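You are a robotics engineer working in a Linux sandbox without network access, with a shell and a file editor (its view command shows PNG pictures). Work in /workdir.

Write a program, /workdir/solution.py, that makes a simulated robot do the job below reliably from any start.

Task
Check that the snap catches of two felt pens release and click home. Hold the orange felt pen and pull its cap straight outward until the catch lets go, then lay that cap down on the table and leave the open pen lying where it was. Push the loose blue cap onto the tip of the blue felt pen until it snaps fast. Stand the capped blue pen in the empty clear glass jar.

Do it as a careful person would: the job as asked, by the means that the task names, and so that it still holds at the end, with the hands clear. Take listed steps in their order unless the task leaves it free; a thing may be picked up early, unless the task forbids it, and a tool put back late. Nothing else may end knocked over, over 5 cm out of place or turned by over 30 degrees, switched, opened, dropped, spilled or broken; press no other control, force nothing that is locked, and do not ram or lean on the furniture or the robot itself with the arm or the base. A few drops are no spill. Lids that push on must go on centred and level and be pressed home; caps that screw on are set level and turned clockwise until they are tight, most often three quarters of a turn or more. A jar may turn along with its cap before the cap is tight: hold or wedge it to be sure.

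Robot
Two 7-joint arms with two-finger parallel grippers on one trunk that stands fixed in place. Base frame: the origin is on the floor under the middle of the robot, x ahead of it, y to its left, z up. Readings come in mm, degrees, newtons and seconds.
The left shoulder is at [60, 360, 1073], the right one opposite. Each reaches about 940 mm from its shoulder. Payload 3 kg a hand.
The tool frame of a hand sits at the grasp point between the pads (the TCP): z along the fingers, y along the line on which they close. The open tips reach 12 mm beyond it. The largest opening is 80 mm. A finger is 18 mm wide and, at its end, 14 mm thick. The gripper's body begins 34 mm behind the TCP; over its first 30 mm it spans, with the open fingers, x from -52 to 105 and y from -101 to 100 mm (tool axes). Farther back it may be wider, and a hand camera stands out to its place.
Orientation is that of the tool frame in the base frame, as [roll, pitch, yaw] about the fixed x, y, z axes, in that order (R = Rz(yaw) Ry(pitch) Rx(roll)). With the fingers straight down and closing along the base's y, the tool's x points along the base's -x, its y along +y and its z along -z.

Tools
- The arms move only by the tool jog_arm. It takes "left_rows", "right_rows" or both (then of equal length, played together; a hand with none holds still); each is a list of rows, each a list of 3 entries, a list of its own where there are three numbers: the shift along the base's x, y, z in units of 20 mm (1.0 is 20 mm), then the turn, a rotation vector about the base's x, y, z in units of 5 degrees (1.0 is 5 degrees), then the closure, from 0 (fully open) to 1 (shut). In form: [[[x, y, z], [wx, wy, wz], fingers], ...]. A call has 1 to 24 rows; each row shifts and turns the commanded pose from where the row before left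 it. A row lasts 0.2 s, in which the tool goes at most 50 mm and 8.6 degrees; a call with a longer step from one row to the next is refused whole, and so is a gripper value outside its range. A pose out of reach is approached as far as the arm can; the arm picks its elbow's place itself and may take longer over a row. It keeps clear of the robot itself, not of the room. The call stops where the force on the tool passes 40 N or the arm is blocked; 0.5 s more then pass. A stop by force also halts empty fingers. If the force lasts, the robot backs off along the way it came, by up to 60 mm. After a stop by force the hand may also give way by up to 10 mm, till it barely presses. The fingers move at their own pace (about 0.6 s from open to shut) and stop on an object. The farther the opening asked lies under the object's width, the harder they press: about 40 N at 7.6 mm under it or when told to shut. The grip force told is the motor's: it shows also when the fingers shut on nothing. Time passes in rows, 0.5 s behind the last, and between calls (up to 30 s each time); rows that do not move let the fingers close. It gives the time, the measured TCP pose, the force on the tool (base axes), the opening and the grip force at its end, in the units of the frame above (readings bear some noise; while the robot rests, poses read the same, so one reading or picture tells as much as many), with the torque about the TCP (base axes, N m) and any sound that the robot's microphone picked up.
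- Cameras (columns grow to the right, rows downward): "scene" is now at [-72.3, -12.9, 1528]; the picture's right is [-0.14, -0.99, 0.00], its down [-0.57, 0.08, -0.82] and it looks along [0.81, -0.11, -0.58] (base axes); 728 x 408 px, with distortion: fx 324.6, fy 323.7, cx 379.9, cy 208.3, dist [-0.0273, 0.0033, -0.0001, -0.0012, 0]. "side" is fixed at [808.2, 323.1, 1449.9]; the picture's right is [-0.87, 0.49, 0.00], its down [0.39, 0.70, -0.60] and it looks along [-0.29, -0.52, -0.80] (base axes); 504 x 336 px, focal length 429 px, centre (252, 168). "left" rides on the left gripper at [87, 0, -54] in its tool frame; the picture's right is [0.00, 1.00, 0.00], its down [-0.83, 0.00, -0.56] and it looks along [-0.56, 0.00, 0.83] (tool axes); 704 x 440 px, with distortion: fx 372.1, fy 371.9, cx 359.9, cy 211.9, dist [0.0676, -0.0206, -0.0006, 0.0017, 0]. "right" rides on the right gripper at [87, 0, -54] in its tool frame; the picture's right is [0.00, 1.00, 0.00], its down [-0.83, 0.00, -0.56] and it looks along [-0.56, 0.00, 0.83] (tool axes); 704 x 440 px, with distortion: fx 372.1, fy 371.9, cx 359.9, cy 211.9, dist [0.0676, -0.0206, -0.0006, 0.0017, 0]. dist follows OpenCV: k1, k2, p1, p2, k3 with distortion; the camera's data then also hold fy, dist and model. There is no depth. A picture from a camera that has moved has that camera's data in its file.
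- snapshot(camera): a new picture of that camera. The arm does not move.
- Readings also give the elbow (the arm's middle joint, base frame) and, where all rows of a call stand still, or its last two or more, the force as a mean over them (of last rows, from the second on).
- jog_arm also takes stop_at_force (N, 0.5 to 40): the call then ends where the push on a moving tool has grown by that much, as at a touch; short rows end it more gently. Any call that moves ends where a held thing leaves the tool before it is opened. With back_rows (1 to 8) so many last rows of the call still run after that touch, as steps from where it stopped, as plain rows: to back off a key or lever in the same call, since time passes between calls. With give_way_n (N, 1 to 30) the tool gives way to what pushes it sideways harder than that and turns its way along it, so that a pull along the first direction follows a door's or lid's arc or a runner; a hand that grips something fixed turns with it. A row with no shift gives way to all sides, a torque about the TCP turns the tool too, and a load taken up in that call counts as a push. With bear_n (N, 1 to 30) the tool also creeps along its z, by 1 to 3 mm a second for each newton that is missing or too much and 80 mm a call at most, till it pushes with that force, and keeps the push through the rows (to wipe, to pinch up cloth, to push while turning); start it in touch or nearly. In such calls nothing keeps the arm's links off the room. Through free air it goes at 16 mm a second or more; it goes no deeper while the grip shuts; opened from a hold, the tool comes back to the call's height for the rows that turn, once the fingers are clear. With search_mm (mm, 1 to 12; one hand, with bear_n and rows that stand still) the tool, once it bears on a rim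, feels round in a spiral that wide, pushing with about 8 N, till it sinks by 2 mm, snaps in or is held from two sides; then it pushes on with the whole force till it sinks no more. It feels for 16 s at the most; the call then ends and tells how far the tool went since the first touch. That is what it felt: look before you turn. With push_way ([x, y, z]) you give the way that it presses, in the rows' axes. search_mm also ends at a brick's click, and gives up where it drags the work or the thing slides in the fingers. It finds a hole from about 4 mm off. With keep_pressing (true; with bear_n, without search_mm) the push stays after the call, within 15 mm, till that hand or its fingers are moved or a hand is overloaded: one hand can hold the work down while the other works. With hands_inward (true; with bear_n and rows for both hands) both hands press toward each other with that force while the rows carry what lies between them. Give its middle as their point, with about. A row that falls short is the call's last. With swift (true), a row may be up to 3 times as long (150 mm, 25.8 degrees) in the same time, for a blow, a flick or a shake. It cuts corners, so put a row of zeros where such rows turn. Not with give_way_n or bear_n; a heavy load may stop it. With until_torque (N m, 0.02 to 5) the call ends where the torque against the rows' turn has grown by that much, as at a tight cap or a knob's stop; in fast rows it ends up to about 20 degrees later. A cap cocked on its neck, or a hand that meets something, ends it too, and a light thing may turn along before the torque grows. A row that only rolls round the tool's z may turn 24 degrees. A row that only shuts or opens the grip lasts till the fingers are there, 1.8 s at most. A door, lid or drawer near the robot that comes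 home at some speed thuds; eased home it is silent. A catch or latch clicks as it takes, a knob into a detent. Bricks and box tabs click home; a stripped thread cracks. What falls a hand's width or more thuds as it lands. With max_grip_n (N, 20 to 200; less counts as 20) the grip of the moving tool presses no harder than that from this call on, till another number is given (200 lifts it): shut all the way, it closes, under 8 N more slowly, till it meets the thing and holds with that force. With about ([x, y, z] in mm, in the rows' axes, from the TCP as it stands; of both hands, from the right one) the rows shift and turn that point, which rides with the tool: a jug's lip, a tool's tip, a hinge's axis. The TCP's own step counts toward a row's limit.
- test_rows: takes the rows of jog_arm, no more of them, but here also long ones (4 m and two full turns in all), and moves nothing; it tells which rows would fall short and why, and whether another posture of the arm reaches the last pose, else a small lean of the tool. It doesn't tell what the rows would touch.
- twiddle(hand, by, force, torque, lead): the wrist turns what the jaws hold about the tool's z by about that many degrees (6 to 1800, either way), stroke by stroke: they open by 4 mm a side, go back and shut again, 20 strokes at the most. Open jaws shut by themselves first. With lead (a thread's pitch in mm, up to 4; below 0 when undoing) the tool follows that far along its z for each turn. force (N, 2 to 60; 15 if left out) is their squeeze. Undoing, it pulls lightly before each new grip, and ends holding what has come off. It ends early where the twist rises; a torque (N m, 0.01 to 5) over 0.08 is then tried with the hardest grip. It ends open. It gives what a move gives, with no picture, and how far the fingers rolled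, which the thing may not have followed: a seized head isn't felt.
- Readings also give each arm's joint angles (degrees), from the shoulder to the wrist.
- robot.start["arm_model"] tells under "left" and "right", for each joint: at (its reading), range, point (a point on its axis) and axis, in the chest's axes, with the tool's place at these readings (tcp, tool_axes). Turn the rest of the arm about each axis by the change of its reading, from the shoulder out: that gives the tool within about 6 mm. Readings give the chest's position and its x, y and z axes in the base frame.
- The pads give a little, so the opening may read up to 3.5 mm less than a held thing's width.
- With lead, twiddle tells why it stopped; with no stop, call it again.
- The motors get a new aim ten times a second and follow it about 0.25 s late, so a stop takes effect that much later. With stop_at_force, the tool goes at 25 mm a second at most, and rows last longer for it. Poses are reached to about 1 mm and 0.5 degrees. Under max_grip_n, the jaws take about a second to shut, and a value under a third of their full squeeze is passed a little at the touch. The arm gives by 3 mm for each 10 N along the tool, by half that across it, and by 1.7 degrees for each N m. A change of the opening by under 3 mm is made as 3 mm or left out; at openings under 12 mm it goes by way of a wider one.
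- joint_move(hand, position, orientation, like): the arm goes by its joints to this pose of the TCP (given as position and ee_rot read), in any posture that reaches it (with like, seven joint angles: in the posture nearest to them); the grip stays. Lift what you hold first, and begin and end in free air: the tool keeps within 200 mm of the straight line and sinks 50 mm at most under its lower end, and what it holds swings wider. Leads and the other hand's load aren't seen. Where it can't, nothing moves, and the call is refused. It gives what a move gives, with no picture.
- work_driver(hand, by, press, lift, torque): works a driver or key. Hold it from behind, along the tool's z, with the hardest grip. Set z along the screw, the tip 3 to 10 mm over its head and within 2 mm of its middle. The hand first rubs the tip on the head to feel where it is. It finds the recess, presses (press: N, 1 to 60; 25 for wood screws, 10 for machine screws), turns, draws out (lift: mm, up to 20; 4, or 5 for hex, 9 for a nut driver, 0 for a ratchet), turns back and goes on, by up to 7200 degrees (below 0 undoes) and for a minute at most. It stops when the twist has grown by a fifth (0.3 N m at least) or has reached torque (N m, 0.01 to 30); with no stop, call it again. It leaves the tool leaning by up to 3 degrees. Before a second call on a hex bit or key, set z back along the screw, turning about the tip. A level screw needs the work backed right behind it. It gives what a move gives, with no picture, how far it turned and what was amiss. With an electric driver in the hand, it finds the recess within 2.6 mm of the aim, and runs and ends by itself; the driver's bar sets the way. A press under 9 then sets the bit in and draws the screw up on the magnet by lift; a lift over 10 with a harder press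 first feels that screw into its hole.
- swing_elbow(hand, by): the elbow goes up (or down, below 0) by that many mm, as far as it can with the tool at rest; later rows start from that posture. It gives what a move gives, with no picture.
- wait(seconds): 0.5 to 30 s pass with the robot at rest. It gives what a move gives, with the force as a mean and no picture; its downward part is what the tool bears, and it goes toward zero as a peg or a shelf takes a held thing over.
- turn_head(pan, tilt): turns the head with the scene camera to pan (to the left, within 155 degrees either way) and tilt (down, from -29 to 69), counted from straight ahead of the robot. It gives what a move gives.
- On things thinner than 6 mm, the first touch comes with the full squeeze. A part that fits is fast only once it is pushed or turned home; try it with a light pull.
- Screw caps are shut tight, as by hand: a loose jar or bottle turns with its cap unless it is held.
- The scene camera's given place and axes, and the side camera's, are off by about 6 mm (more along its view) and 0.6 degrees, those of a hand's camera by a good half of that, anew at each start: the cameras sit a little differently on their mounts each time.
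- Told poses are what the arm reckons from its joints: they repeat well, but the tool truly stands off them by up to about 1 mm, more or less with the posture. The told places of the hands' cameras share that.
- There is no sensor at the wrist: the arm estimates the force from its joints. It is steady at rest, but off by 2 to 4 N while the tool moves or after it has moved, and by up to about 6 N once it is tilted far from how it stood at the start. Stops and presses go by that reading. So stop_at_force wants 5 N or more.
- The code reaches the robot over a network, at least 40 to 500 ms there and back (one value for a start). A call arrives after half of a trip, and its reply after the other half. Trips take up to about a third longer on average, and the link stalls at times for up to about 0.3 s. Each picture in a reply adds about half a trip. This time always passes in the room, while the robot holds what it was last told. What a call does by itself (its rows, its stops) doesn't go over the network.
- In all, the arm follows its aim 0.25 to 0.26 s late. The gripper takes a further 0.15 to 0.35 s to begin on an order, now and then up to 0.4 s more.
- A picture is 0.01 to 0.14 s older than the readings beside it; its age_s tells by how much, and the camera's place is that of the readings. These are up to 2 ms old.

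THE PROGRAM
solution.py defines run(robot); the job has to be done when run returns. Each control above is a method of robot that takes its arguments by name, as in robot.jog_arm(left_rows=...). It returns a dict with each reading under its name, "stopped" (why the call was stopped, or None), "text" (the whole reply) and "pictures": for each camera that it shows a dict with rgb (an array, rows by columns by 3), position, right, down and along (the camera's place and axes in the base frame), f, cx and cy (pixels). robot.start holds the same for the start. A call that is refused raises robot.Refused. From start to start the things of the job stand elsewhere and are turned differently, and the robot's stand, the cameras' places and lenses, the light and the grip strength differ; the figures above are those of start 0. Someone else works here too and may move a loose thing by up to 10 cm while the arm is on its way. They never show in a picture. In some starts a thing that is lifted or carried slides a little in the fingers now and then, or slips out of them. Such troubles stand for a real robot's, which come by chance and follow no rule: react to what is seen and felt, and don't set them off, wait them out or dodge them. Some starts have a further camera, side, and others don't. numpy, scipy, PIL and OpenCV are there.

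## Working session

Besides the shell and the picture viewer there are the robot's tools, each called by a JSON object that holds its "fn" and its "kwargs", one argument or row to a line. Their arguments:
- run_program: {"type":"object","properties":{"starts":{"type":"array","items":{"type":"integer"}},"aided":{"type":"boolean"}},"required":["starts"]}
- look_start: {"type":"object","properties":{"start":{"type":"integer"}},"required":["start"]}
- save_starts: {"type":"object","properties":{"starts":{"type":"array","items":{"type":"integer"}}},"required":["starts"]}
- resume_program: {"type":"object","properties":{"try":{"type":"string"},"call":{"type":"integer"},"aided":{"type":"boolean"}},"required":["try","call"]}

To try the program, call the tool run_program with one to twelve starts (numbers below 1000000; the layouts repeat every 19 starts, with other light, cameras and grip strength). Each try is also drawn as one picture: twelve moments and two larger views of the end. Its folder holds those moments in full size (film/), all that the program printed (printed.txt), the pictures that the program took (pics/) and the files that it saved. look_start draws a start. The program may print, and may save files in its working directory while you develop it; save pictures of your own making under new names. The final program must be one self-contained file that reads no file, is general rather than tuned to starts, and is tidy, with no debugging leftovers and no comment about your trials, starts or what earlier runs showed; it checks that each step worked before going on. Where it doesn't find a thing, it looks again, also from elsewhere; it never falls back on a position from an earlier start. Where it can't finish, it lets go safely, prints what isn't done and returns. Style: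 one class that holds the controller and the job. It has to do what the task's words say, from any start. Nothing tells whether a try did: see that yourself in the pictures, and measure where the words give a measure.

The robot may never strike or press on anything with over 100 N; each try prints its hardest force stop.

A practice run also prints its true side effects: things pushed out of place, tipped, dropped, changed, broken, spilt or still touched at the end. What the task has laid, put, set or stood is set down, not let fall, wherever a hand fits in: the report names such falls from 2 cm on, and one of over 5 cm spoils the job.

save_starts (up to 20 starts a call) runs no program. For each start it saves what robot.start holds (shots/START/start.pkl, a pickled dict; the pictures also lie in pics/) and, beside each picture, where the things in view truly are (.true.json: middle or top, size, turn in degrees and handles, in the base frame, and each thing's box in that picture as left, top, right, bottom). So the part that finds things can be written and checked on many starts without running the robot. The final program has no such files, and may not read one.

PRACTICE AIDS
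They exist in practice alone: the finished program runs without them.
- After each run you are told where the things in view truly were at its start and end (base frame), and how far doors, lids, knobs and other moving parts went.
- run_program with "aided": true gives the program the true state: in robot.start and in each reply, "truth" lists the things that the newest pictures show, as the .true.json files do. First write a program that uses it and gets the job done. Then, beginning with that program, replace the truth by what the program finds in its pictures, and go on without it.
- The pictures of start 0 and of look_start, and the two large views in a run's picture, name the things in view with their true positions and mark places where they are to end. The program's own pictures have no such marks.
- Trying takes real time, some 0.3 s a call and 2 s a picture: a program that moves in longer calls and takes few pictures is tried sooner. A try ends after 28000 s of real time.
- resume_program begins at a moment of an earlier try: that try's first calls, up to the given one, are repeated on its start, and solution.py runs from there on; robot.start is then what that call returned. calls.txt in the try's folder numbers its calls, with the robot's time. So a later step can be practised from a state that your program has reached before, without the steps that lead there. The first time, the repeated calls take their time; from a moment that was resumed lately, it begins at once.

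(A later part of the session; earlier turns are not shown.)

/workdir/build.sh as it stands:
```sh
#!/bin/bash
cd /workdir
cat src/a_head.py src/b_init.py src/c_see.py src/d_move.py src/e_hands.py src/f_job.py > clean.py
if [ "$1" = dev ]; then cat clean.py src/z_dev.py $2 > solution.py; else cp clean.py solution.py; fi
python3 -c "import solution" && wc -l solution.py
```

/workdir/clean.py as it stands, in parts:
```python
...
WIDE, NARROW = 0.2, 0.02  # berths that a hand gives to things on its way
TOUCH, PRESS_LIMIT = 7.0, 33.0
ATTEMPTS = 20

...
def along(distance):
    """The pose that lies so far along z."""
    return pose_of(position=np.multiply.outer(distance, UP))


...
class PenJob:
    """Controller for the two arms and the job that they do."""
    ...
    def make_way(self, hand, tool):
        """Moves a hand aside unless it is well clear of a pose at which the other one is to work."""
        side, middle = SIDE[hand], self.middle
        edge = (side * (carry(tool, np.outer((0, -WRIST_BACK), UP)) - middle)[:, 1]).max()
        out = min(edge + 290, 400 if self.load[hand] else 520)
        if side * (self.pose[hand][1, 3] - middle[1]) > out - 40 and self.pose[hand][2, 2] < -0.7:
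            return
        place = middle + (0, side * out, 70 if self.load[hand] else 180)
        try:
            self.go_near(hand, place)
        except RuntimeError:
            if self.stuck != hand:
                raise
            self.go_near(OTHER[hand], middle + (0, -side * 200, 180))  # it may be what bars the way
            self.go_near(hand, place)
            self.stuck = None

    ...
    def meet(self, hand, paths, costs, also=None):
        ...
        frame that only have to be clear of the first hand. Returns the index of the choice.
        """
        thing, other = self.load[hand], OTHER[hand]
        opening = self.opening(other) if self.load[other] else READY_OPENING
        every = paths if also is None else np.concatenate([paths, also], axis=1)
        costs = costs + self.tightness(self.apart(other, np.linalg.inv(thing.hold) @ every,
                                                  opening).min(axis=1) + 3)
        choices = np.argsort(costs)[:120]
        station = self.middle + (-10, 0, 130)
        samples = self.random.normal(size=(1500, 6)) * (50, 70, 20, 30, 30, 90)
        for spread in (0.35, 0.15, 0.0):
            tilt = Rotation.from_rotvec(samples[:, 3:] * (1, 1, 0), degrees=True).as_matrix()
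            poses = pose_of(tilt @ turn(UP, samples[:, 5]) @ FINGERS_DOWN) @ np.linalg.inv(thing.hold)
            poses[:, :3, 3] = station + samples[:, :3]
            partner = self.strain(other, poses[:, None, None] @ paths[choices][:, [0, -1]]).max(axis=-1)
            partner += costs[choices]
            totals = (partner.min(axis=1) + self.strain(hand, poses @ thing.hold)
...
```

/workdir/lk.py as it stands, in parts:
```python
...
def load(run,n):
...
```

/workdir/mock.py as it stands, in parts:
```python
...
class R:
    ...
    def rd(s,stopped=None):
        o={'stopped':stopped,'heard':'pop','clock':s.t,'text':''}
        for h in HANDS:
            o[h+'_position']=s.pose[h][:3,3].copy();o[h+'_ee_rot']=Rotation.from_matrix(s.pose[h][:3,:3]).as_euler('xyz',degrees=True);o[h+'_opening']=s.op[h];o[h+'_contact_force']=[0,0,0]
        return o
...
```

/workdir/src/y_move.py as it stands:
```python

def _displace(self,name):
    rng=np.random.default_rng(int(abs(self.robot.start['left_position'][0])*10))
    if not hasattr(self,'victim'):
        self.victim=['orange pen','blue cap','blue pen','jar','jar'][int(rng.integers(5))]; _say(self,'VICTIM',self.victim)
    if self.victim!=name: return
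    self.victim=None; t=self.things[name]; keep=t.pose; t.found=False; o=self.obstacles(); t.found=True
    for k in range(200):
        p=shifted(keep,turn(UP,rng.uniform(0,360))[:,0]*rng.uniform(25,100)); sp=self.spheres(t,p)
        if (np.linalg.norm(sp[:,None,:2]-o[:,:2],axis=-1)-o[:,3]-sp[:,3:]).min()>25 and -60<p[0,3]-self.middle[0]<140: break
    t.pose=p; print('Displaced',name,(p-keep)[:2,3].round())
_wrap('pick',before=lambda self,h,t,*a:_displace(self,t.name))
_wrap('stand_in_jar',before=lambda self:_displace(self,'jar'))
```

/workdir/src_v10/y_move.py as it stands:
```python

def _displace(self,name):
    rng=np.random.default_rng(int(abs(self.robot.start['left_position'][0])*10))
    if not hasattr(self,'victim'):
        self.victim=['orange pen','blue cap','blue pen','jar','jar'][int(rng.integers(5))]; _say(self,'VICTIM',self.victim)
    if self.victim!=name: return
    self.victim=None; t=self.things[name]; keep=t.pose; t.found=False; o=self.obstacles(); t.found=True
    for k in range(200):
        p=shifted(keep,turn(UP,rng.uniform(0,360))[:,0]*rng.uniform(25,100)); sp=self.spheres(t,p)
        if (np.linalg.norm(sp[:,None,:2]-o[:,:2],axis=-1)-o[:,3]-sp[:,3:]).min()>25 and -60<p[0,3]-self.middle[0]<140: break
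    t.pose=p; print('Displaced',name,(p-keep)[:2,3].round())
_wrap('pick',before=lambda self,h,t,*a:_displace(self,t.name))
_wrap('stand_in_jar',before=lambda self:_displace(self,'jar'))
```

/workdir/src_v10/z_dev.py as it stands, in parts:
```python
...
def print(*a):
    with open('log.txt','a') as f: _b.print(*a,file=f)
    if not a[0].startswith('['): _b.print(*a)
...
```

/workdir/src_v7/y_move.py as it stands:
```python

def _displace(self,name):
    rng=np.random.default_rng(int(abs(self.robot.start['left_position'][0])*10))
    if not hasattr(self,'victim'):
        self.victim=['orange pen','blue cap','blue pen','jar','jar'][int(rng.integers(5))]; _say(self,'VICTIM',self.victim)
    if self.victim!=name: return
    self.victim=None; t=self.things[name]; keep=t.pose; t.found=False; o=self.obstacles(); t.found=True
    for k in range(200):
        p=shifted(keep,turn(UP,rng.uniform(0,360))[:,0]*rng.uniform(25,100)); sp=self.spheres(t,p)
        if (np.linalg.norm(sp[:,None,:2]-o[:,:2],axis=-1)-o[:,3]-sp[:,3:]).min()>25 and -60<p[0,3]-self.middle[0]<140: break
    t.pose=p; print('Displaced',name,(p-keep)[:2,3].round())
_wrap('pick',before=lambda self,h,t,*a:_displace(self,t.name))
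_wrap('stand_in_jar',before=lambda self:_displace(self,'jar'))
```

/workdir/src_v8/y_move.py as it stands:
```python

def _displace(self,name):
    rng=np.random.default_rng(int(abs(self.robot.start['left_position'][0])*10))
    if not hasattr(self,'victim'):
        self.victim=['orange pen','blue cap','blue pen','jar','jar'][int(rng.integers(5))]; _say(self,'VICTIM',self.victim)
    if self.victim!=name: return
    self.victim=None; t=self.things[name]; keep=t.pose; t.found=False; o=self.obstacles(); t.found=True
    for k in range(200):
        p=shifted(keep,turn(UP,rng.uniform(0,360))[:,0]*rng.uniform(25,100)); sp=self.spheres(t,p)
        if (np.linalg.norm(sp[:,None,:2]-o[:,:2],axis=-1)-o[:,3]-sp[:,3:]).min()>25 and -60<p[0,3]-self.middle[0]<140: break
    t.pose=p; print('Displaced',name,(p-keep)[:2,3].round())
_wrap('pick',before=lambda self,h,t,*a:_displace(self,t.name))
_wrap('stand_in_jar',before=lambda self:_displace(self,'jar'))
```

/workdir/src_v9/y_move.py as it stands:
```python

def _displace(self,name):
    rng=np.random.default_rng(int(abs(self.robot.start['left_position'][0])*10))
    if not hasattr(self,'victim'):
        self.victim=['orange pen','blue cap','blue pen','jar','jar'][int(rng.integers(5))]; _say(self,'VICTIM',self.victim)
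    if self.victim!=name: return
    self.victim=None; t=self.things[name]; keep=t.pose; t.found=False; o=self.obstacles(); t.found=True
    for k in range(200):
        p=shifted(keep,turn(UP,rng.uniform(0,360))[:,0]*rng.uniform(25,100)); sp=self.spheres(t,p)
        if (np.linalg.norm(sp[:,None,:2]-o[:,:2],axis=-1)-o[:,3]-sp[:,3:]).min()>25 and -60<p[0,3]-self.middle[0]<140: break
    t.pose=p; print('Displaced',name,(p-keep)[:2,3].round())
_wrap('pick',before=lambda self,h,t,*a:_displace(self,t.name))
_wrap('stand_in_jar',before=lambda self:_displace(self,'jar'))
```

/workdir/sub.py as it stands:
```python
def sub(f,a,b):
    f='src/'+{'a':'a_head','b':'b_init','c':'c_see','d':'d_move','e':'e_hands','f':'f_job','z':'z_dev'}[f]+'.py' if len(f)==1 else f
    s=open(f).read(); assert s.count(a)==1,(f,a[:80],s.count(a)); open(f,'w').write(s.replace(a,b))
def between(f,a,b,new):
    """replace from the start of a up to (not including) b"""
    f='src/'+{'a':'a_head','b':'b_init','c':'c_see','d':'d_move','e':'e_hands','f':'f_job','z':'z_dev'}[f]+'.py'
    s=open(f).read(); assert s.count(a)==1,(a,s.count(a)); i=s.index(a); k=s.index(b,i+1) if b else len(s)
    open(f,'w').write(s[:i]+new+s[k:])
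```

```bash
cd /workdir; cat src/c_see.py
```

```text
    # ------------------------------------------------------------------ pictures

    def view_of(self, hand, picture):
        """A hand camera's picture, with its corrected pose, its tones and what the hands hide."""
        axes = np.column_stack([picture["right"], picture["down"], picture["along"]])
        told = pose_of(Rotation.from_matrix(axes).as_matrix(), picture["position"])
        self.pose[hand] = told @ np.linalg.inv(MOUNT)
        rgb = cv2.GaussianBlur(np.asarray(picture["rgb"], np.float32), (0, 0), 0.8)
        red, _, blue = np.moveaxis(rgb, -1, 0)
        view = SimpleNamespace(
            pose=self.pose[hand] @ self.mount[hand], size=np.array(rgb.shape[1::-1]),
            focus=np.array([picture["f"], picture.get("fy", picture["f"])]),
            centre=np.array([picture["cx"], picture["cy"]]),
            dist=np.asarray(picture.get("dist", np.zeros(5)), float),
            tones=np.stack([blue - 1.3 * red, red - blue, rgb.min(axis=2)]), level=blue + red + 25.0)
        view.eye = view.pose[:3, 3]
        pixels = np.stack(np.meshgrid(*(np.arange(0, n, GRID) for n in view.size)), axis=-1)
        flat = ((pixels - view.centre) / view.focus).reshape(-1, 1, 2)
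        flat = cv2.undistortPoints(flat, np.eye(3), view.dist).reshape(pixels.shape)
        view.rays = unit(np.dstack([flat, np.ones(flat.shape[:2])])) @ view.pose[:3, :3].T
        view.free = np.full(flat.shape[:2], np.inf)
        for each in HANDS:
            to_tool = np.linalg.inv(self.pose[each])
            eye, rays = carry(to_tool, view.eye)[0], view.rays @ to_tool[:3, :3].T + 1e-9
            for low, high in self.boxes(self.opening(each))[int(each == hand):]:
                first, second = (low - eye) / rays, (high - eye) / rays
                enter = np.minimum(first, second).max(axis=-1)
                hit = (enter > 0) & (enter < np.maximum(first, second).min(axis=-1))
                view.free[hit] = np.minimum(view.free[hit], enter[hit])
            for sphere in self.cargo(each):  # a load hides only what lies well behind it
                depth = rays @ (sphere[:3] - eye)
                hit = (depth > 0) & (np.sum((sphere[:3] - eye) ** 2) - depth ** 2 < sphere[3] ** 2)
                view.free[hit] = np.minimum(view.free[hit], depth[hit] + 45)
        view.free = minimum_filter(view.free, 3)
        return view

    def look(self, hand):
        return self.view_of(hand, self.robot.snapshot(camera=hand)["pictures"][hand])

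    @staticmethod
    def project(view, points):
        local = (points - view.pose[:3, 3]) @ view.pose[:3, :3]
        depth = np.maximum(local[..., 2], 0.01)
        x, y = np.clip(local[..., 0] / depth, -3, 3), np.clip(local[..., 1] / depth, -3, 3)
        k1, k2, p1, p2, k3 = view.dist
        square = np.minimum(x * x + y * y, 2.5)
        gain = 1 + square * (k1 + square * (k2 + square * k3))
        return view.centre + view.focus * np.stack(
            [x * gain + 2 * p1 * x * y + p2 * (square + 2 * x * x),
             y * gain + p1 * (square + 2 * y * y) + 2 * p2 * x * y], axis=-1)

    def locate(self, view, points):
        """The rows and columns of points, and whether they are in plain sight."""
        pixels = np.rint(self.project(view, points)).astype(int)
        inside = np.all((pixels >= 2) & (pixels < view.size - 2), axis=-1)
        columns, rows = np.moveaxis(np.clip(pixels, 0, view.size - 1), -1, 0)
        distance = np.linalg.norm(points - view.eye, axis=-1)
        return rows, columns, inside & (distance < view.free[rows // GRID, columns // GRID] + 2)

    @staticmethod
    def on_plane(view, height, mask=True):
        """Where the chosen rays of a picture's grid meet a level plane."""
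        rays = view.rays[mask & (view.rays[..., 2] < -0.35)]
        return view.eye + rays * (height - view.eye[2]) / rays[:, 2:]

    # ------------------------------------------------------------------ fitting models to pictures

    @staticmethod
    def radius(shape, places):
        """A shape's radius at places along its axis, and whether it is coloured there."""
        table = np.array(SHAPES[shape], float)
        index = np.minimum(np.searchsorted(table[:, 1], places), len(table) - 1)
        start, end, first, last, coloured = table[index].T
        return first + (last - first) * (places - start) / (end - start), coloured > 0

    def outline(self, thing, eye):
        """Edge samples of a thing in its own frame: points, tangents, outward ways and tones."""
        marks = []

        def ring(place, radius, angles, outward, tone):
            radial = turn(UP, np.degrees(np.arctan2(eye[1], eye[0])) + np.array(angles))[..., 0]
            marks.extend((place * UP + radius * way, np.cross(UP, way), outward(way), tone)
                         for way in radial)

        if thing.shape == "jar":
            ring(JAR_HEIGHT, JAR_OUTER, range(0, 360, 12), lambda way: way, TONES["white"])
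            ring(JAR_HEIGHT, JAR_INNER, range(0, 360, 12), lambda way: -way, TONES["white"])
            return [np.array(column) for column in zip(*marks)]
        stretches = SHAPES[thing.shape]
        tones = [TONES[thing.colour if stretch[4] else "white"] for stretch in stretches]
        distance = np.hypot(eye[0], eye[1])
        for (start, end, first, last, _), tone in zip(stretches, tones):
            count = max(2, int((end - start) / 6))
            for share in (np.arange(count) + 0.5) / count:
                radius = first + share * (last - first)
                graze = np.degrees(np.arccos(min(radius / distance, 0.7)))
                ring(start + share * (end - start), radius, (-graze, graze), lambda way: way, tone)
        near = np.linspace(-40, 40, 7)
        for before, after in zip(stretches, stretches[1:]):
            if before[4] != after[4]:
                ring(after[0], after[2] if eye[2] > after[0] else before[3], near,
                     lambda way: UP if before[4] else -UP, TONES[thing.colour])
        for place, radius, sign, tone in ((stretches[0][0], stretches[0][2], -1, tones[0]),
                                          (stretches[-1][1], stretches[-1][3], 1, tones[-1])):
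            if radius > 2:
                facing = sign * (eye[2] - place) > 0
                ring(place, radius, 1.5 * near + 180 * facing, lambda way: way + sign * UP, tone)
        return [np.array(column) for column in zip(*marks)]

    def edges(self, view, pose, marks, reach):
        """Searches across each sample for its edge: pixels, normals, offsets and weights."""
        points, tangents, outwards, tones = marks
        pixels = self.project(view, carry(pose, points))
        normals = unit(self.project(view, carry(pose, points + 0.01 * tangents)) - pixels)
        normals = normals[:, ::-1] * (1, -1)
        ways = self.project(view, carry(pose, points + 0.1 * outwards)) - pixels
        normals *= np.where(np.sum(normals * ways, axis=1) < 0, -1, 1)[:, None]
        steps = np.arange(-reach - 1.5, reach + 1.6, 0.5)
        line = pixels[:, None] + steps[:, None] * normals[:, None]
        layers = np.broadcast_to(tones[:, None], line.shape[:2])
        profile = map_coordinates(view.tones, [layers, line[..., 1], line[..., 0]], order=1,
                                  mode="nearest")
        drop, steps = profile[:, :-4] - profile[:, 4:], steps[2:-2]
        best = np.argmax((drop * (1 - 0.4 * (steps / reach) ** 2))[:, 1:-1], axis=1) + 1
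        before, peak, after = (drop[np.arange(len(best)), best + k] for k in (-1, 0, 1))
        fraction = np.clip(0.5 * (before - after) / np.minimum(before - 2 * peak + after, -1e-6), -1, 1)
        return pixels, normals, steps[best] + 0.5 * fraction, np.clip((peak - 4) / 14, 0, 1)

    def fit(self, views, marks_from, pose, spread, reach=4.0, pivot=0.0):
        """Moves a pose till its model's edges lie on those in the pictures.

        spread: how far it may go along its x, y and z, and turn about its x and y through the
        pivot on its axis. Returns the pose and the share of visible samples that met an edge.
        """
        def moved(change):
            rotation = Rotation.from_rotvec([change[3], change[4], 0], degrees=True).as_matrix()
            return pose @ along(pivot) @ pose_of(rotation, change[:3]) @ along(-pivot)

        change, prior = np.zeros(5), np.diag(4.0 / np.square(spread))
        for share in (1.0, 0.7, 0.4, 0.2, 0.0):
            now, parts = moved(change), []
            for view in views:
                marks, seen = marks_from(view, now)
                scale = view.focus[0] / np.linalg.norm(now[:3, 3] - view.eye)
                width = 2.5 + share * reach * scale
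                pixels, normals, offsets, weights = self.edges(view, now, marks, width)
                slopes = np.column_stack([
                    np.sum((self.project(view, carry(moved(change + step), marks[0])) - pixels)
                           * normals, axis=1) / 0.05 for step in 0.05 * np.eye(5)])
                parts.append(np.column_stack([slopes, offsets, weights,
                                              np.full(len(seen), 0.3 * width)])[seen])
            rows = np.vstack(parts)
            if len(rows) < 8:
                return pose, 0.0
            slopes, (offsets, weights, tolerance), step = rows[:, :5], rows[:, 5:].T, np.zeros(5)
            for _ in range(6):
                trust = weights / (1 + ((offsets - slopes @ step) / tolerance) ** 2)
                step = np.linalg.solve(slopes.T @ (slopes * trust[:, None]) + prior,
                                       slopes.T @ (trust * offsets) - prior @ change)
            change += step
        met = (np.abs(offsets - slopes @ step) < 1.6) & (weights > 0.3)
        return moved(change), met.sum() / max(len(met), 18)

    def refine(self, views, thing, pose, spread, reach=4.0, pivot=0.0):
        def marks_from(view, now):
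            marks = self.outline(thing, carry(np.linalg.inv(now), view.eye)[0])
            return marks, self.locate(view, carry(now, marks[0]))[2]

        return self.fit(views, marks_from, pose, spread, reach, pivot)

    def calibrate(self, hand, view):
        """Finds where the camera sits on the hand from the edges of the fingers in its picture."""
        half = np.array([0, self.opening(hand) / 2, 0])
        samples = [((point + half) * mirror, np.subtract(end, start) * mirror, dark * mirror,
                    TONES["white"])
                   for mirror in np.array([(1, 1, 1), (1, -1, 1)])
                   for start, end, dark, count in FINGER_EDGES
                   for point in np.linspace(start, end, count)]
        marks = [np.array(column) for column in zip(*samples)]
        tool = view.pose @ np.linalg.inv(MOUNT)
        normals = self.edges(view, tool, marks, 1.0)[1]
        steps = np.arange(-12, 12.1, 0.7)
        shifts = combinations(steps, steps, steps[::2]).T @ view.pose[:3, :3].T
        pixels = self.project(view, carry(tool, marks[0]) + shifts[:, None])
        shade = np.log(view.tones[TONES["white"]] + 15)
        light, dark = (map_coordinates(shade, (pixels + side * normals).T[::-1], order=0,
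                                       mode="nearest") for side in (-2.5, 2.5))
        tool = shifted(tool, shifts[np.argmax(np.tanh((light - dark) / 0.4).mean(axis=0))])
        tool, support = self.fit([view], lambda *_: (marks, np.ones(len(samples), bool)), tool,
                                 (5, 5, 5, 0.01, 0.01), reach=0.5)
        if support > 0.6:
            self.mount[hand] = np.linalg.inv(tool) @ view.pose
        return support > 0.6

    def likeness(self, view, thing, poses):
        """How well a thing at each pose explains the picture (0 to 1), and the share in sight."""
        if thing.shape == "jar":
            ring = turn(UP, np.arange(0, 360, 12))[..., 0]
            middle = (JAR_OUTER + JAR_INNER) / 2
            found = [self.locate(view, carry(poses, JAR_HEIGHT * UP + radius * ring))
                     for radius in (middle, middle - 6, middle + 6)]
            rim, inner, outer = (view.tones[TONES["white"], rows, columns]
                                 for rows, columns, _ in found)
            scores = np.clip((rim - np.maximum(inner, outer)) / 25, 0, 1)
            seen = found[0][2] & found[2][2]
            seen &= unit(view.eye - carry(poses, JAR_HEIGHT * UP))[..., 2] > 0.42
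            return (scores * seen).sum(axis=-1) / np.maximum(seen.sum(axis=-1), 1), seen.mean(axis=-1)
        places = np.array(PROBES[thing.shape], float)
        radii, coloured = self.radius(thing.shape, places)
        colour = TONES[thing.colour]
        tones, radii = np.where(coloured, colour, TONES["white"]), radii[:, None]
        axes, points = poses[..., None, :3, 2], carry(poses, np.outer(places, UP))
        sight = unit(view.eye - points)
        sideways = unit(np.cross(axes, sight))
        toward = across(sight, axes)  # a cap may be seen end-on, where only its middle is safe to probe
        tops = points + radii * (toward if thing.shape == "cap" else unit(toward))
        lines = [self.locate(view, tops + share * radii * sideways) for share in (0, -0.5, 0.5)]
        shares = [view.tones[colour, rows, columns] / view.level[rows, columns]
                  for rows, columns, _ in lines]
        purities = np.clip((np.array(shares) - 0.08) / 0.15, 0, 1)
        purity = np.where(coloured, np.max(purities, axis=0), purities[0])  # a glint may pale one line
        inside, seen = view.tones[(tones, *lines[0][:2])], lines[0][2]
        flanks = [view.tones[(tones, *self.locate(view, points + sign * (radii + 4.5) * sideways)[:2])]
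                  for sign in (1, -1)]
        scores = np.clip((inside - np.maximum(*flanks)) / 25, 0, 1)
        scores *= np.where(coloured, purity, 1 - purity)
        scores = (scores * seen).sum(axis=-1) / np.maximum(seen.sum(axis=-1), 1)
        stretches = SHAPES[thing.shape]
        for index, end in ((0, stretches[0][0]), (-1, stretches[-1][1])):
            way = unit(across(axes[..., 0, :] * np.sign(end - places[index]), sight[..., index, :]))
            beyond = carry(poses, end * UP)[..., 0, :] + way * (radii[index] + 4.5)
            end_rows, end_columns, end_seen = self.locate(view, beyond)
            drop = inside[..., index] - view.tones[tones[index], end_rows, end_columns]
            scores *= np.where(end_seen & seen[..., index], np.clip(0.6 + drop / 60, 0.6, 1), 1)
        painted = np.where(seen & coloured, 0.5 + 0.5 * purity, 1).min(axis=-1)
        return scores * painted, seen.mean(axis=-1)

    # ------------------------------------------------------------------ finding things

    def guesses(self, view, thing, table):
        """Poses on a table of that height at which the picture might show the thing."""
        if thing.shape == "jar":
            return pose_of(position=self.on_plane(view, table + JAR_HEIGHT) - JAR_HEIGHT * UP)
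        paint = view.tones[TONES[thing.colour], ::GRID, ::GRID]
        seeds = ((paint > 0.18 * view.level[::GRID, ::GRID])
                 & (paint > minimum_filter(paint, 9) + 30))
        if thing.shape != "cap":
            white = view.tones[TONES["white"], ::GRID, ::GRID]
            seeds &= -minimum_filter(-white, 7) > white + 25
            points = self.on_plane(view, table + 14, seeds) - 7 * UP
            return (lying(points[:, None], np.arange(0, 360, 5)) @ along(68.0)).reshape(-1, 4, 4)
        points = self.on_plane(view, table + 8, seeds)
        flat = lying(points[:, None], np.arange(0, 180, 15)).reshape(-1, 4, 4)
        upright = pose_of(position=self.on_plane(view, table + CAP_LENGTH / 2, seeds))
        return np.concatenate([flat, upright]) @ along(-CAP_LENGTH / 2)

    def settle(self, views, thing, pose, slack, reach=4.0):
        """Refines the pose of a thing that rests on the table; slack is the play in height."""
        if abs(pose[2, 2]) > 0.5:
            return self.refine(views, thing, pose, (8, 8, slack, 0.01, 0.01), reach)
        middle = CAP_LENGTH / 2 if thing.shape == "cap" else -30.0
        return self.refine(views, thing, pose, (slack, 8, 8, 10, 0.01), reach, middle)

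    def rating(self, views, thing, pose, floor=0.4):
        """How well the pictures bear out a pose (0 to 1), allowing for each camera's own error."""
        total = weight = 0.0
        for view in views:
            if self.likeness(view, thing, pose)[1] > 0.3:
                play = 0.012 * np.linalg.norm(pose[:3, 3] - view.eye)
                own, support = self.refine([view], thing, pose, (play, play, play, 1, 1), play)
                score, seen = self.likeness(view, thing, own)
                total, weight = total + score * support * seen ** 2, weight + seen ** 2
        return total / max(weight, floor)

    def detect(self, views, thing, tables, slack):
        """The best supported pose of a thing in the pictures, with its score."""
        found = []
        for view, table in itertools.product(views, tables):
            poses = self.guesses(view, thing, table) if view.eye[2] > table + 130 else []
            if not len(poses):
                continue
            scores, seen = self.likeness(view, thing, poses)
            scores = scores * np.minimum(1, seen / 0.8) ** 2 - self.doubts(thing, poses)
            for _ in range(6):
                if scores.max() > 0.3:
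                    pose = poses[np.argmax(scores)]
                    shown = sum(np.prod(self.likeness(other, thing, pose)) for other in views)
                    found.append((scores.max() + 0.3 * shown, view, pose))
                    scores[(np.linalg.norm(poses[:, :3, 3] - pose[:3, 3], axis=1) < 20)
                           & (np.abs(poses[:, :3, 2] @ pose[:3, 2]) > 0.5)] = 0
        best = 0.0, None
        for _, view, pose in sorted(found, key=lambda entry: -entry[0])[:8]:
            pose, _ = self.settle([view], thing, pose, slack)
            score = self.rating(views, thing, pose) - self.doubts(thing, pose[None])[0]
            if score > best[0]:
                best = score, pose
        return best

    def doubts(self, thing, poses):
        """What speaks against each pose: lying far from where expected or, for a cap, on a pen."""
        doubts = np.zeros(len(poses))
        expected = self.middle if thing.pose is None else thing.pose[:3, 3]
        if expected is not None:
            distances = np.linalg.norm(poses[:, :2, 3] - expected[:2], axis=1)
            doubts += (np.maximum(distances - 150, 0) / 400) ** 2
        pen = self.things.get(f"{thing.colour} pen")
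        if thing.shape == "cap" and pen.found and not self.holder(pen):
            offsets = carry(poses, CAP_LENGTH / 2 * UP) - self.spheres(pen, pen.pose)[:, :3]
            doubts += np.linalg.norm(offsets, axis=-1).min(axis=1) < 12
        return doubts

    def stands_in_jar(self, views, pen):
        """Whether the pictures show a pen's cap above the jar's rim, upright or leaning."""
        disc = combinations(outward(24, 3), outward(24, 3), [0]).T
        disc = disc[np.linalg.norm(disc, axis=1) < JAR_INNER - 6]
        feet = disc[np.all(disc % 12 == 0, axis=1)][:, None] + JAR_FLOOR * UP
        axes = unit(disc + JAR_HEIGHT * UP - feet)
        normals = np.cross(UP, axes + 1e-6)
        tilts = unit(normals) * np.arccos(np.minimum(axes[..., 2:], 1))
        rotations = Rotation.from_rotvec(tilts.reshape(-1, 3)).as_matrix()
        poses = self.things["jar"].pose @ pose_of(rotations, (feet - PEN_END * axes).reshape(-1, 3))
        cap = self.things[f"{pen.colour} cap"]
        scores = sum(np.prod(self.likeness(view, cap, poses), axis=0) for view in views)
        for pose in poses[np.argsort(-scores)[:60:10]]:
            pose, _ = self.refine(views, cap, pose, (4, 4, 4, 6, 6))
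            if self.rating(views, cap, pose) > 0.5:
                pen.pose = pose
                return True
        return False

    def is_hollow(self, view, end):
        """Whether the end of a cap that faces the camera is its mouth; the closed end is evenly lit."""
        rings = np.multiply.outer((6.9, 4.5, 3.0, 1.5), turn(UP, np.arange(0, 360, 15))[..., 0])
        levels = view.level[self.locate(view, carry(end, rings))[:2]]
        rim = np.median(levels[0])
        return np.abs(levels[1:] - rim).mean() > HOLLOW * rim
```

```bash
cd /workdir; sed -n 60,120p mock.py; ./build.sh; cp clean.py /tmp/before.py; python3 - <<'E'
from sub import *
sub('a','''TOUCH, PRESS_LIMIT = 7.0, 33.0
''','''INLAND = 25.0  # loads are held this far beyond the pens' line, away from the table's near edge
TOUCH, PRESS_LIMIT = 7.0, 33.0
''')
sub('d','''        place = middle + (0, side * out, 70 if self.load[hand] else 180)
''','''        place = middle + ((INLAND, side * out, 70) if self.load[hand] else (0, side * out, 180))
''')
sub('e','station = self.middle + (-10, 0, 130)','station = self.middle + (INLAND, 0, 130)')
E
./build.sh; cp clean.py /tmp/after.py
```

```text
        t=s.load[h]; s.log.append(t.name[0]+t.name[-3:]+(' TILT' if .5<pose[2,2]<.99 else '')); s.move(h,pose@t.hold); t.pose,t.found=pose,True; s.let_go(h)
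    def hand_over(s,t,k,g=None):
        s.log.append('HANDOVER'); return super().hand_over(t,k,g)
    def travel(s,h,paths,costs,purpose):
        r=super().travel(h,paths,costs,purpose)
        if 'free' not in purpose:
            w=s.wrist(h,s.pose[h]); s.log.append(f'{h[0]}:{costs[r]:.0f}')
            if V: print('  ',h,purpose,f'cost {costs[r]:.1f} (min {costs.min():.1f})',s.pose[h][:3,3].round(),'z',s.pose[h][:3,2].round(2),'x',s.pose[h][:3,0].round(2),f'd {w[0]:.0f} bend {w[1]:.0f} q7 {w[2]-45:.0f}')
        return r
V=False
def setup(s,rng=None):
    d=pickle.load(open(f'shots/{s}/start.pkl','rb')); r=R(d); j=M(r); r.job=j; j.T=T=truth(s); j.log=[]
    j.P={n:lying(T[n]-[31.7,0,0],180) if 'pen' in n else pose_of(position=T[n]) for n in T}
    return j
if __name__=='__main__':
    V='v' in sys.argv
    for s in [int(a) for a in sys.argv[1:] if a.isdigit()]:
        j=setup(s); t=time.time(); j.run(); print(s,' '.join(j.log),f'sim {j.robot.t:.0f}s calls {j.robot.calls} cpu {time.time()-t:.0f}s',flush=True)
1635 solution.py
1636 solution.py
```

```bash
cd /workdir; mkdir -p /tmp/mb /tmp/ma; for v in b a; do n=$([ $v = b ] && echo before || echo after); cp /tmp/$n.py /tmp/m$v/clean.py; sed -i "s/'heard':'pop'/'heard':''/" mock.py; cp mock.py /tmp/m$v/; ln -sfn /workdir/shots /tmp/m$v/shots; (cd /tmp/m$v; OMP_NUM_THREADS=1 OPENBLAS_NUM_THREADS=1 python3 mock.py $(seq 0 18) v > out.txt 2>&1) & done; wait
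for v in b a; do echo == $v; grep -E "^[0-9]+ |Setback|Not done|Error" /tmp/m$v/out.txt | cut -c1-130; grep "to meet" /tmp/m$v/out.txt | sed -E 's/.*\) \[ *([0-9.]+) .*/\1/' | awk '$1>500{s+=$1;n++} END{print "mean x",s/n}'; done
```

```text
== b
0 l:2 l:2 l:4 r:2 r:2 ocap l:1 open l:5 l:5 r:5 r:4 r:3 l:2 l:1 bpen sim 126s calls 71 cpu 3s
1 l:8 l:8 l:10 r:6 r:3 ocap l:2 open l:3 l:3 r:2 r:2 r:3 l:1 l:0 bpen sim 145s calls 73 cpu 3s
2 l:3 l:2 l:5 r:3 r:3 ocap l:2 open l:3 l:3 r:3 r:2 r:4 l:2 l:0 bpen sim 142s calls 74 cpu 3s
3 l:2 l:2 l:4 r:3 r:2 ocap l:1 open r:2 r:2 PASS r:3 bpen l:4 l:4 r:3 r:2 l:1 r:1 r:0 bpen sim 151s calls 85 cpu 3s
4 l:2 l:2 l:4 r:2 r:2 ocap l:1 open r:2 r:2 PASS r:3 bpen l:4 l:4 r:3 r:3 l:1 r:1 r:1 bpen sim 151s calls 85 cpu 3s
5 l:2 l:2 l:4 r:2 r:3 ocap l:1 open l:4 l:3 r:2 r:2 r:3 l:1 l:1 bpen sim 130s calls 70 cpu 2s
6 l:2 l:2 l:4 r:2 r:3 ocap l:1 open l:4 l:4 r:2 r:2 r:3 l:1 l:1 bpen sim 123s calls 70 cpu 2s
7 l:2 l:2 l:4 r:2 r:3 ocap l:1 open l:5 l:4 r:6 r:5 r:3 l:2 l:1 bpen sim 134s calls 71 cpu 2s
8 l:5 l:5 l:11 r:5 r:3 ocap l:1 open l:4 l:4 r:2 r:2 r:3 l:1 l:0 bpen sim 125s calls 70 cpu 3s
9 l:2 l:2 l:4 r:2 r:3 ocap l:1 open l:3 l:3 r:2 r:2 r:3 l:1 l:0 bpen sim 131s calls 70 cpu 3s
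10 l:10 l:10 l:16 r:14 l:2 ocap PASS r:5 open l:16 l:15 l:8 open l:2 l:2 r:2 r:2 r:3 l:1 l:0 bpen sim 165s calls 85 cpu 6s
11 l:2 l:2 l:4 r:2 r:12 ocap l:2 open l:6 l:5 r:2 r:2 r:3 l:1 l:0 bpen sim 139s calls 72 cpu 3s
12 l:2 l:2 l:4 r:2 r:2 ocap l:1 open l:5 l:5 r:2 r:2 r:3 l:1 l:1 bpen sim 124s calls 70 cpu 3s
13 l:6 l:5 l:11 r:7 r:3 ocap l:2 open l:3 l:3 r:2 r:2 r:3 l:1 l:0 bpen sim 133s calls 71 cpu 3s
14 l:2 l:2 l:4 r:3 r:3 ocap l:1 open r:2 r:2 PASS r:3 bpen l:3 l:3 r:5 r:4 l:1 r:1 r:1 bpen sim 158s calls 85 cpu 3s
15 l:2 l:2 l:4 r:2 r:5 ocap l:3 open r:2 r:2 PASS r:5 bpen l:3 l:3 r:4 r:3 l:1 r:1 r:0 bpen sim 153s calls 84 cpu 3s
16 l:2 l:2 l:4 r:2 r:6 ocap l:1 open l:11 l:11 r:2 r:2 r:3 l:1 l:0 bpen sim 135s calls 71 cpu 2s
17 l:2 l:2 l:4 r:2 r:3 ocap l:1 open l:10 l:10 r:2 r:2 r:3 l:2 l:7 bpen sim 129s calls 70 cpu 3s
18 l:2 l:2 l:4 r:3 r:3 ocap l:2 open l:2 l:2 r:2 r:2 r:3 l:1 l:0 bpen sim 123s calls 70 cpu 3s
mean x 698.278
== a
0 l:2 l:2 l:4 r:3 r:2 ocap l:1 open l:5 l:5 r:5 r:4 r:3 l:2 l:1 bpen sim 127s calls 71 cpu 3s
1 l:8 l:8 l:10 r:6 r:3 ocap l:2 open l:3 l:3 r:2 r:2 r:3 l:1 l:0 bpen sim 145s calls 73 cpu 2s
2 l:3 l:2 l:4 r:3 r:3 ocap l:2 open l:3 l:3 r:3 r:2 r:3 l:2 l:0 bpen sim 144s calls 74 cpu 3s
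3 l:2 l:2 l:4 r:2 r:2 ocap l:1 open r:2 r:2 PASS r:3 bpen l:4 l:4 r:3 r:2 l:1 r:1 r:0 bpen sim 152s calls 85 cpu 3s
4 l:2 l:2 l:4 r:2 r:2 ocap l:1 open r:2 r:2 PASS r:3 bpen l:4 l:4 r:3 r:3 l:1 r:1 r:1 bpen sim 151s calls 85 cpu 3s
5 l:2 l:2 l:4 r:2 r:3 ocap l:1 open l:4 l:3 r:2 r:2 r:3 l:1 l:1 bpen sim 125s calls 70 cpu 2s
6 l:2 l:2 l:4 r:2 r:3 ocap l:1 open l:4 l:4 r:2 r:2 r:3 l:1 l:1 bpen sim 122s calls 70 cpu 3s
7 l:2 l:2 l:4 r:2 r:3 ocap l:1 open l:5 l:4 r:6 r:5 r:3 l:1 l:1 bpen sim 135s calls 71 cpu 3s
8 l:5 l:5 l:11 r:5 r:3 ocap l:1 open l:4 l:4 r:2 r:2 r:3 l:1 l:0 bpen sim 127s calls 70 cpu 3s
9 l:2 l:2 l:4 r:2 r:3 ocap l:1 open l:3 l:3 r:2 r:2 r:3 l:1 l:0 bpen sim 133s calls 70 cpu 3s
10 l:10 l:10 l:16 r:15 l:2 ocap PASS r:5 open l:16 l:15 l:8 open l:2 l:2 r:2 r:2 r:3 l:1 l:0 bpen sim 170s calls 86 cpu 6s
11 l:2 l:2 l:4 r:2 r:8 ocap l:2 open l:6 l:5 r:2 r:2 r:3 l:1 l:0 bpen sim 134s calls 71 cpu 3s
12 l:2 l:2 l:4 r:2 r:2 ocap l:1 open l:5 l:5 r:2 r:2 r:3 l:2 l:1 bpen sim 126s calls 70 cpu 3s
13 l:6 l:5 l:11 r:7 r:4 ocap l:2 open l:3 l:3 r:2 r:2 r:3 l:1 l:0 bpen sim 150s calls 74 cpu 4s
14 l:2 l:2 l:4 r:2 r:3 ocap l:1 open r:2 r:2 PASS r:3 bpen l:3 l:3 r:5 r:4 l:1 r:1 r:1 bpen sim 156s calls 85 cpu 3s
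15 l:2 l:2 l:4 r:2 r:5 ocap l:3 open r:2 r:2 PASS r:5 bpen l:3 l:3 r:4 r:3 l:1 r:1 r:0 bpen sim 154s calls 84 cpu 3s
16 l:2 l:2 l:4 r:2 r:6 ocap l:1 open l:11 l:11 r:2 r:2 r:3 l:1 l:0 bpen sim 135s calls 71 cpu 2s
17 l:2 l:2 l:4 r:2 r:3 ocap l:1 open l:10 l:10 r:2 r:2 r:3 l:1 l:7 bpen sim 129s calls 70 cpu 2s
18 l:2 l:2 l:5 r:3 r:3 ocap l:2 open l:2 l:2 r:2 r:2 r:3 l:1 l:0 bpen sim 133s calls 71 cpu 3s
mean x 725.167
```

```bash
cd /workdir; cat > src/y_back.py <<'E'

_ins2=PenJob.inspect_load
def _i2(self,h,v=None):
    r=_ins2(self,h,v); t=self.load[h]
    if t.name=='blue cap' and not getattr(self,'faked',0):
        self.faked=1; t.hold=along(9.5)@t.hold; print('Faked a slide')
    return r
PenJob.inspect_load=_i2
E
./build.sh dev "src/y_move.py src/y_back.py"
```

```text
1723 solution.py
```

{"fn": "run_program", "kwargs": {
  "starts": [15,14,7,2]
}}

```text
start 15: the program ran to its end; ended at 270 s after 225 calls; force stops 0; side effects: none; picture: runs/051_start15/film.png
truly, at the start (base frame, mm): felt pen middle [716.0, 96.0, 727.0], turned -90.0 degrees; felt pen middle [716.0, -200.0, 727.0], turned -90.0 degrees; water jar top [674.0, -60.0, 724.0], turned 163.0 degrees; felt pen lid middle [665.0, 94.0, 728.0], turned -90.0 degrees; water jar middle [674.0, -60.0, 762.0], turned 163.0 degrees; felt pen lid middle [700.0, -130.0, 739.0], turned -90.0 degrees; blank plywood gift tag middle [930.0, 118.0, 721.0], turned -90.0 degrees; scratch art board middle [942.0, 290.0, 721.0], turned -90.0 degrees
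truly, at the end (base frame, mm): felt pen middle [715.0, 107.0, 727.0], turned -87.0 degrees; felt pen middle [677.0, -63.0, 788.0], turned 170.0 degrees; water jar top [674.0, -60.0, 724.0], turned 163.0 degrees; felt pen lid middle [677.0, -63.0, 840.0], turned -89.0 degrees; water jar middle [674.0, -60.0, 762.0], turned 163.0 degrees; felt pen lid middle [717.0, 35.0, 728.0], turned -61.0 degrees; blank plywood gift tag middle [930.0, 118.0, 721.0], turned -90.0 degrees; wooden disc middle [946.0, -202.0, 722.0], turned -90.0 degrees
truly, parts that move: spin art machine on-off key slides from 0 (shut) to 4 (open) mm: -0 at the start, -0 to -0 on the way, -0 at the end; glue gun trigger slides from 0 (shut) to 8 (open) mm: -0 at the start, -0 to -0 on the way, -0 at the end; glue gun on-off key slides from 0 (shut) to 4 (open) mm: -0 at the start, -0 to -0 on the way, -0 at the end; spin art machine turntable turns from 0 (shut) to 360 (open) degrees: 0 at the start, 0 to 0 on the way, 0 at the end; spin art machine paint arm turns from 0 (shut) to 90 (open) degrees: 0 at the start, 0 to 0 on the way, 0 at the end
Faked a slide
Setback: the blue cap slid in the right hand.
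Displaced jar [ -1. -99.]
Setback: the jar is not where it was.
The job is done.

start 14: the program ran to its end; ended at 281 s after 227 calls; force stops 0; side effects: none; picture: runs/051_start14/film.png
truly, at the start (base frame, mm): felt pen middle [716.0, 147.0, 727.0], turned -90.0 degrees; felt pen middle [716.0, -150.0, 727.0], turned -90.0 degrees; water jar top [853.0, -26.0, 724.0], turned 14.0 degrees; felt pen lid middle [665.0, 144.0, 728.0], turned -90.0 degrees; felt pen lid middle [700.0, -80.0, 739.0], turned -90.0 degrees; scratch art board middle [942.0, 340.0, 721.0], turned -90.0 degrees; blank plywood gift tag middle [930.0, 168.0, 721.0], turned -90.0 degrees; spin art machine on-off key middle [913.0, -371.0, 755.0], slid to -0.0 (shut 0.0, open 4.0); water jar middle [853.0, -26.0, 762.0], turned 14.0 degrees
truly, at the end (base frame, mm): felt pen middle [714.0, 146.0, 727.0], turned -87.0 degrees; felt pen middle [850.0, -26.0, 788.0], turned 32.0 degrees; water jar top [853.0, -26.0, 724.0], turned 14.0 degrees; felt pen lid middle [850.0, -26.0, 840.0], turned -131.0 degrees; felt pen lid middle [699.0, -16.0, 728.0], turned -30.0 degrees; water jar middle [853.0, -26.0, 762.0], turned 14.0 degrees; blank plywood gift tag middle [930.0, 168.0, 721.0], turned -90.0 degrees; spin art machine on-off key middle [913.0, -371.0, 755.0], slid to -0.0 (shut 0.0, open 4.0); wooden disc middle [946.0, -152.0, 722.0], turned -90.0 degrees; scratch art board middle [942.0, 340.0, 721.0], turned -90.0 degrees; rechargeable cell middle [1035.0, -239.0, 768.0], turned -90.0 degrees; ink pad middle [1022.0, 168.0, 726.0], turned -90.0 degrees; craft stick frame middle [970.0, 0.0, 722.0], turned -90.0 degrees; wooden stylus middle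 [1002.0, 340.0, 724.0], turned -90.0 degrees; spin art machine turntable middle [1035.0, -365.0, 758.0], turned to 0.0 degrees (shut 0.0, open 360.0)
truly, parts that move: spin art machine on-off key slides from 0 (shut) to 4 (open) mm: -0 at the start, -0 to -0 on the way, -0 at the end; glue gun on-off key slides from 0 (shut) to 4 (open) mm: -0 at the start, -0 to -0 on the way, -0 at the end; spin art machine turntable turns from 0 (shut) to 360 (open) degrees: 0 at the start, 0 to 0 on the way, 0 at the end; glue gun trigger slides from 0 (shut) to 8 (open) mm: -0 at the start, -0 to -0 on the way, -0 at the end; spin art machine paint arm turns from 0 (shut) to 90 (open) degrees: 0 at the start, 0 to 0 on the way, 0 at the end
Displaced blue cap [45. 19.]
Setback: the blue cap is not where it was.
Faked a slide
Setback: the blue cap slid in the right hand.
The job is done.

start 7: the program ran to its end; ended at 268 s after 191 calls; force stops 0; side effects: none; picture: runs/051_start7/film.png
truly, at the start (base frame, mm): felt pen middle [716.0, 147.0, 727.0], turned -90.0 degrees; felt pen middle [716.0, -150.0, 727.0], turned -90.0 degrees; water jar top [772.0, -63.0, 724.0], turned 65.0 degrees; felt pen lid middle [665.0, 144.0, 728.0], turned -90.0 degrees; felt pen lid middle [700.0, -80.0, 739.0], turned -90.0 degrees; water jar middle [772.0, -63.0, 762.0], turned 65.0 degrees; spin art machine on-off key middle [913.0, -371.0, 755.0], slid to -0.0 (shut 0.0, open 4.0)
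truly, at the end (base frame, mm): felt pen middle [714.0, 148.0, 727.0], turned -87.0 degrees; felt pen middle [770.0, -60.0, 788.0], turned 180.0 degrees; water jar top [772.0, -63.0, 724.0], turned 65.0 degrees; felt pen lid middle [770.0, -60.0, 840.0], turned -110.0 degrees; felt pen lid middle [677.0, 26.0, 728.0], turned 0.0 degrees; water jar middle [772.0, -63.0, 762.0], turned 65.0 degrees; blank plywood gift tag middle [930.0, 168.0, 721.0], turned -90.0 degrees; wooden disc middle [946.0, -152.0, 722.0], turned -90.0 degrees; spin art machine on-off key middle [913.0, -371.0, 755.0], slid to -0.0 (shut 0.0, open 4.0); craft stick frame middle [970.0, 0.0, 722.0], turned -90.0 degrees
truly, parts that move: spin art machine on-off key slides from 0 (shut) to 4 (open) mm: -0 at the start, -0 to -0 on the way, -0 at the end; spin art machine turntable turns from 0 (shut) to 360 (open) degrees: 0 at the start, 0 to 0 on the way, 0 at the end; glue gun trigger slides from 0 (shut) to 8 (open) mm: -0 at the start, -0 to -0 on the way, -0 at the end; glue gun on-off key slides from 0 (shut) to 4 (open) mm: -0 at the start, -0 to -0 on the way, -0 at the end; spin art machine paint arm turns from 0 (shut) to 90 (open) degrees: 0 at the start, 0 to 0 on the way, 0 at the end; spin art machine red paint pump slides from 0 (shut) to 4 (open) mm: -0 at the start, -0 to -0 on the way, -0 at the end
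Displaced orange pen [  2. -87.]
Setback: the orange pen is not where it was.
Faked a slide
Setback: the blue cap slid in the left hand.
The job is done.

start 2: the program ran to its end; ended at 400 s after 292 calls; force stops 0; side effects: none; picture: runs/051_start2/film.png
truly, at the start (base frame, mm): felt pen middle [316.0, 146.0, 727.0], turned -90.0 degrees; felt pen middle [316.0, -150.0, 727.0], turned -90.0 degrees; water jar top [468.0, 64.0, 724.0], turned -171.0 degrees; rechargeable cell middle [635.0, -239.0, 768.0], turned -90.0 degrees; wooden disc middle [546.0, -152.0, 722.0], turned -90.0 degrees; spin art machine on-off key middle [513.0, -371.0, 755.0], slid to -0.0 (shut 0.0, open 4.0); spin art machine turntable middle [635.0, -365.0, 758.0], turned to 0.0 degrees (shut 0.0, open 360.0); scratch art board middle [542.0, 340.0, 721.0], turned -90.0 degrees; wooden disc middle [646.0, -152.0, 722.0], turned -90.0 degrees; spin art machine middle [617.0, -356.0, 769.0], turned -90.0 degrees; wooden stylus middle [602.0, 340.0, 724.0], turned -90.0 degrees; glue gun trigger middle [675.0, -26.0, 812.0], slid to -0.0 (shut 0.0, open 8.0); glue stick lid middle [742.0, 324.0, 796.0], turned -147.0 degrees; clay slug middle [670.0, 300.0, 735.0], turned -90.0 degrees; clay slug middle [670.0, 248.0, 735.0], turned -90.0 degrees; glue gun middle [675.0, -7.0, 796.0], turned -90.0 degrees
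truly, at the end (base frame, mm): felt pen middle [315.0, 148.0, 727.0], turned -87.0 degrees; felt pen middle [470.0, 67.0, 788.0], turned -7.0 degrees; water jar top [468.0, 64.0, 724.0], turned -171.0 degrees; felt pen lid middle [470.0, 67.0, 840.0], turned -178.0 degrees; felt pen lid middle [315.0, 24.0, 728.0], turned -60.0 degrees; water jar middle [468.0, 64.0, 762.0], turned -171.0 degrees; blank plywood gift tag middle [530.0, 168.0, 721.0], turned -90.0 degrees; wooden disc middle [546.0, -152.0, 722.0], turned -90.0 degrees; spin art machine on-off key middle [513.0, -371.0, 755.0], slid to -0.0 (shut 0.0, open 4.0); craft stick frame middle [570.0, 0.0, 722.0], turned -90.0 degrees; scratch art board middle [542.0, 340.0, 721.0], turned -90.0 degrees; rechargeable cell middle [635.0, -239.0, 768.0], turned -90.0 degrees; ink pad middle [622.0, 168.0, 726.0], turned -90.0 degrees; glue gun trigger middle [675.0, -26.0, 812.0], slid to -0.0 (shut 0.0, open 8.0); wooden disc middle [646.0, -152.0, 722.0], turned -90.0 degrees
truly, parts that move: spin art machine on-off key slides from 0 (shut) to 4 (open) mm: -0 at the start, -0 to -0 on the way, -0 at the end; spin art machine turntable turns from 0 (shut) to 360 (open) degrees: 0 at the start, 0 to 0 on the way, 0 at the end; glue gun trigger slides from 0 (shut) to 8 (open) mm: -0 at the start, -0 to -0 on the way, -0 at the end; glue gun on-off key slides from 0 (shut) to 4 (open) mm: -0 at the start, -0 to -0 on the way, -0 at the end; spin art machine paint arm turns from 0 (shut) to 90 (open) degrees: 0 at the start, 0 to 0 on the way, 0 at the end
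Displaced orange pen [-8. 38.]
Setback: the orange pen is not where it was.
Faked a slide
Setback: the blue cap slid in the left hand.
Setback: the blue cap did not snap on.
Setback: the blue cap did not snap on.
The job is done.
```

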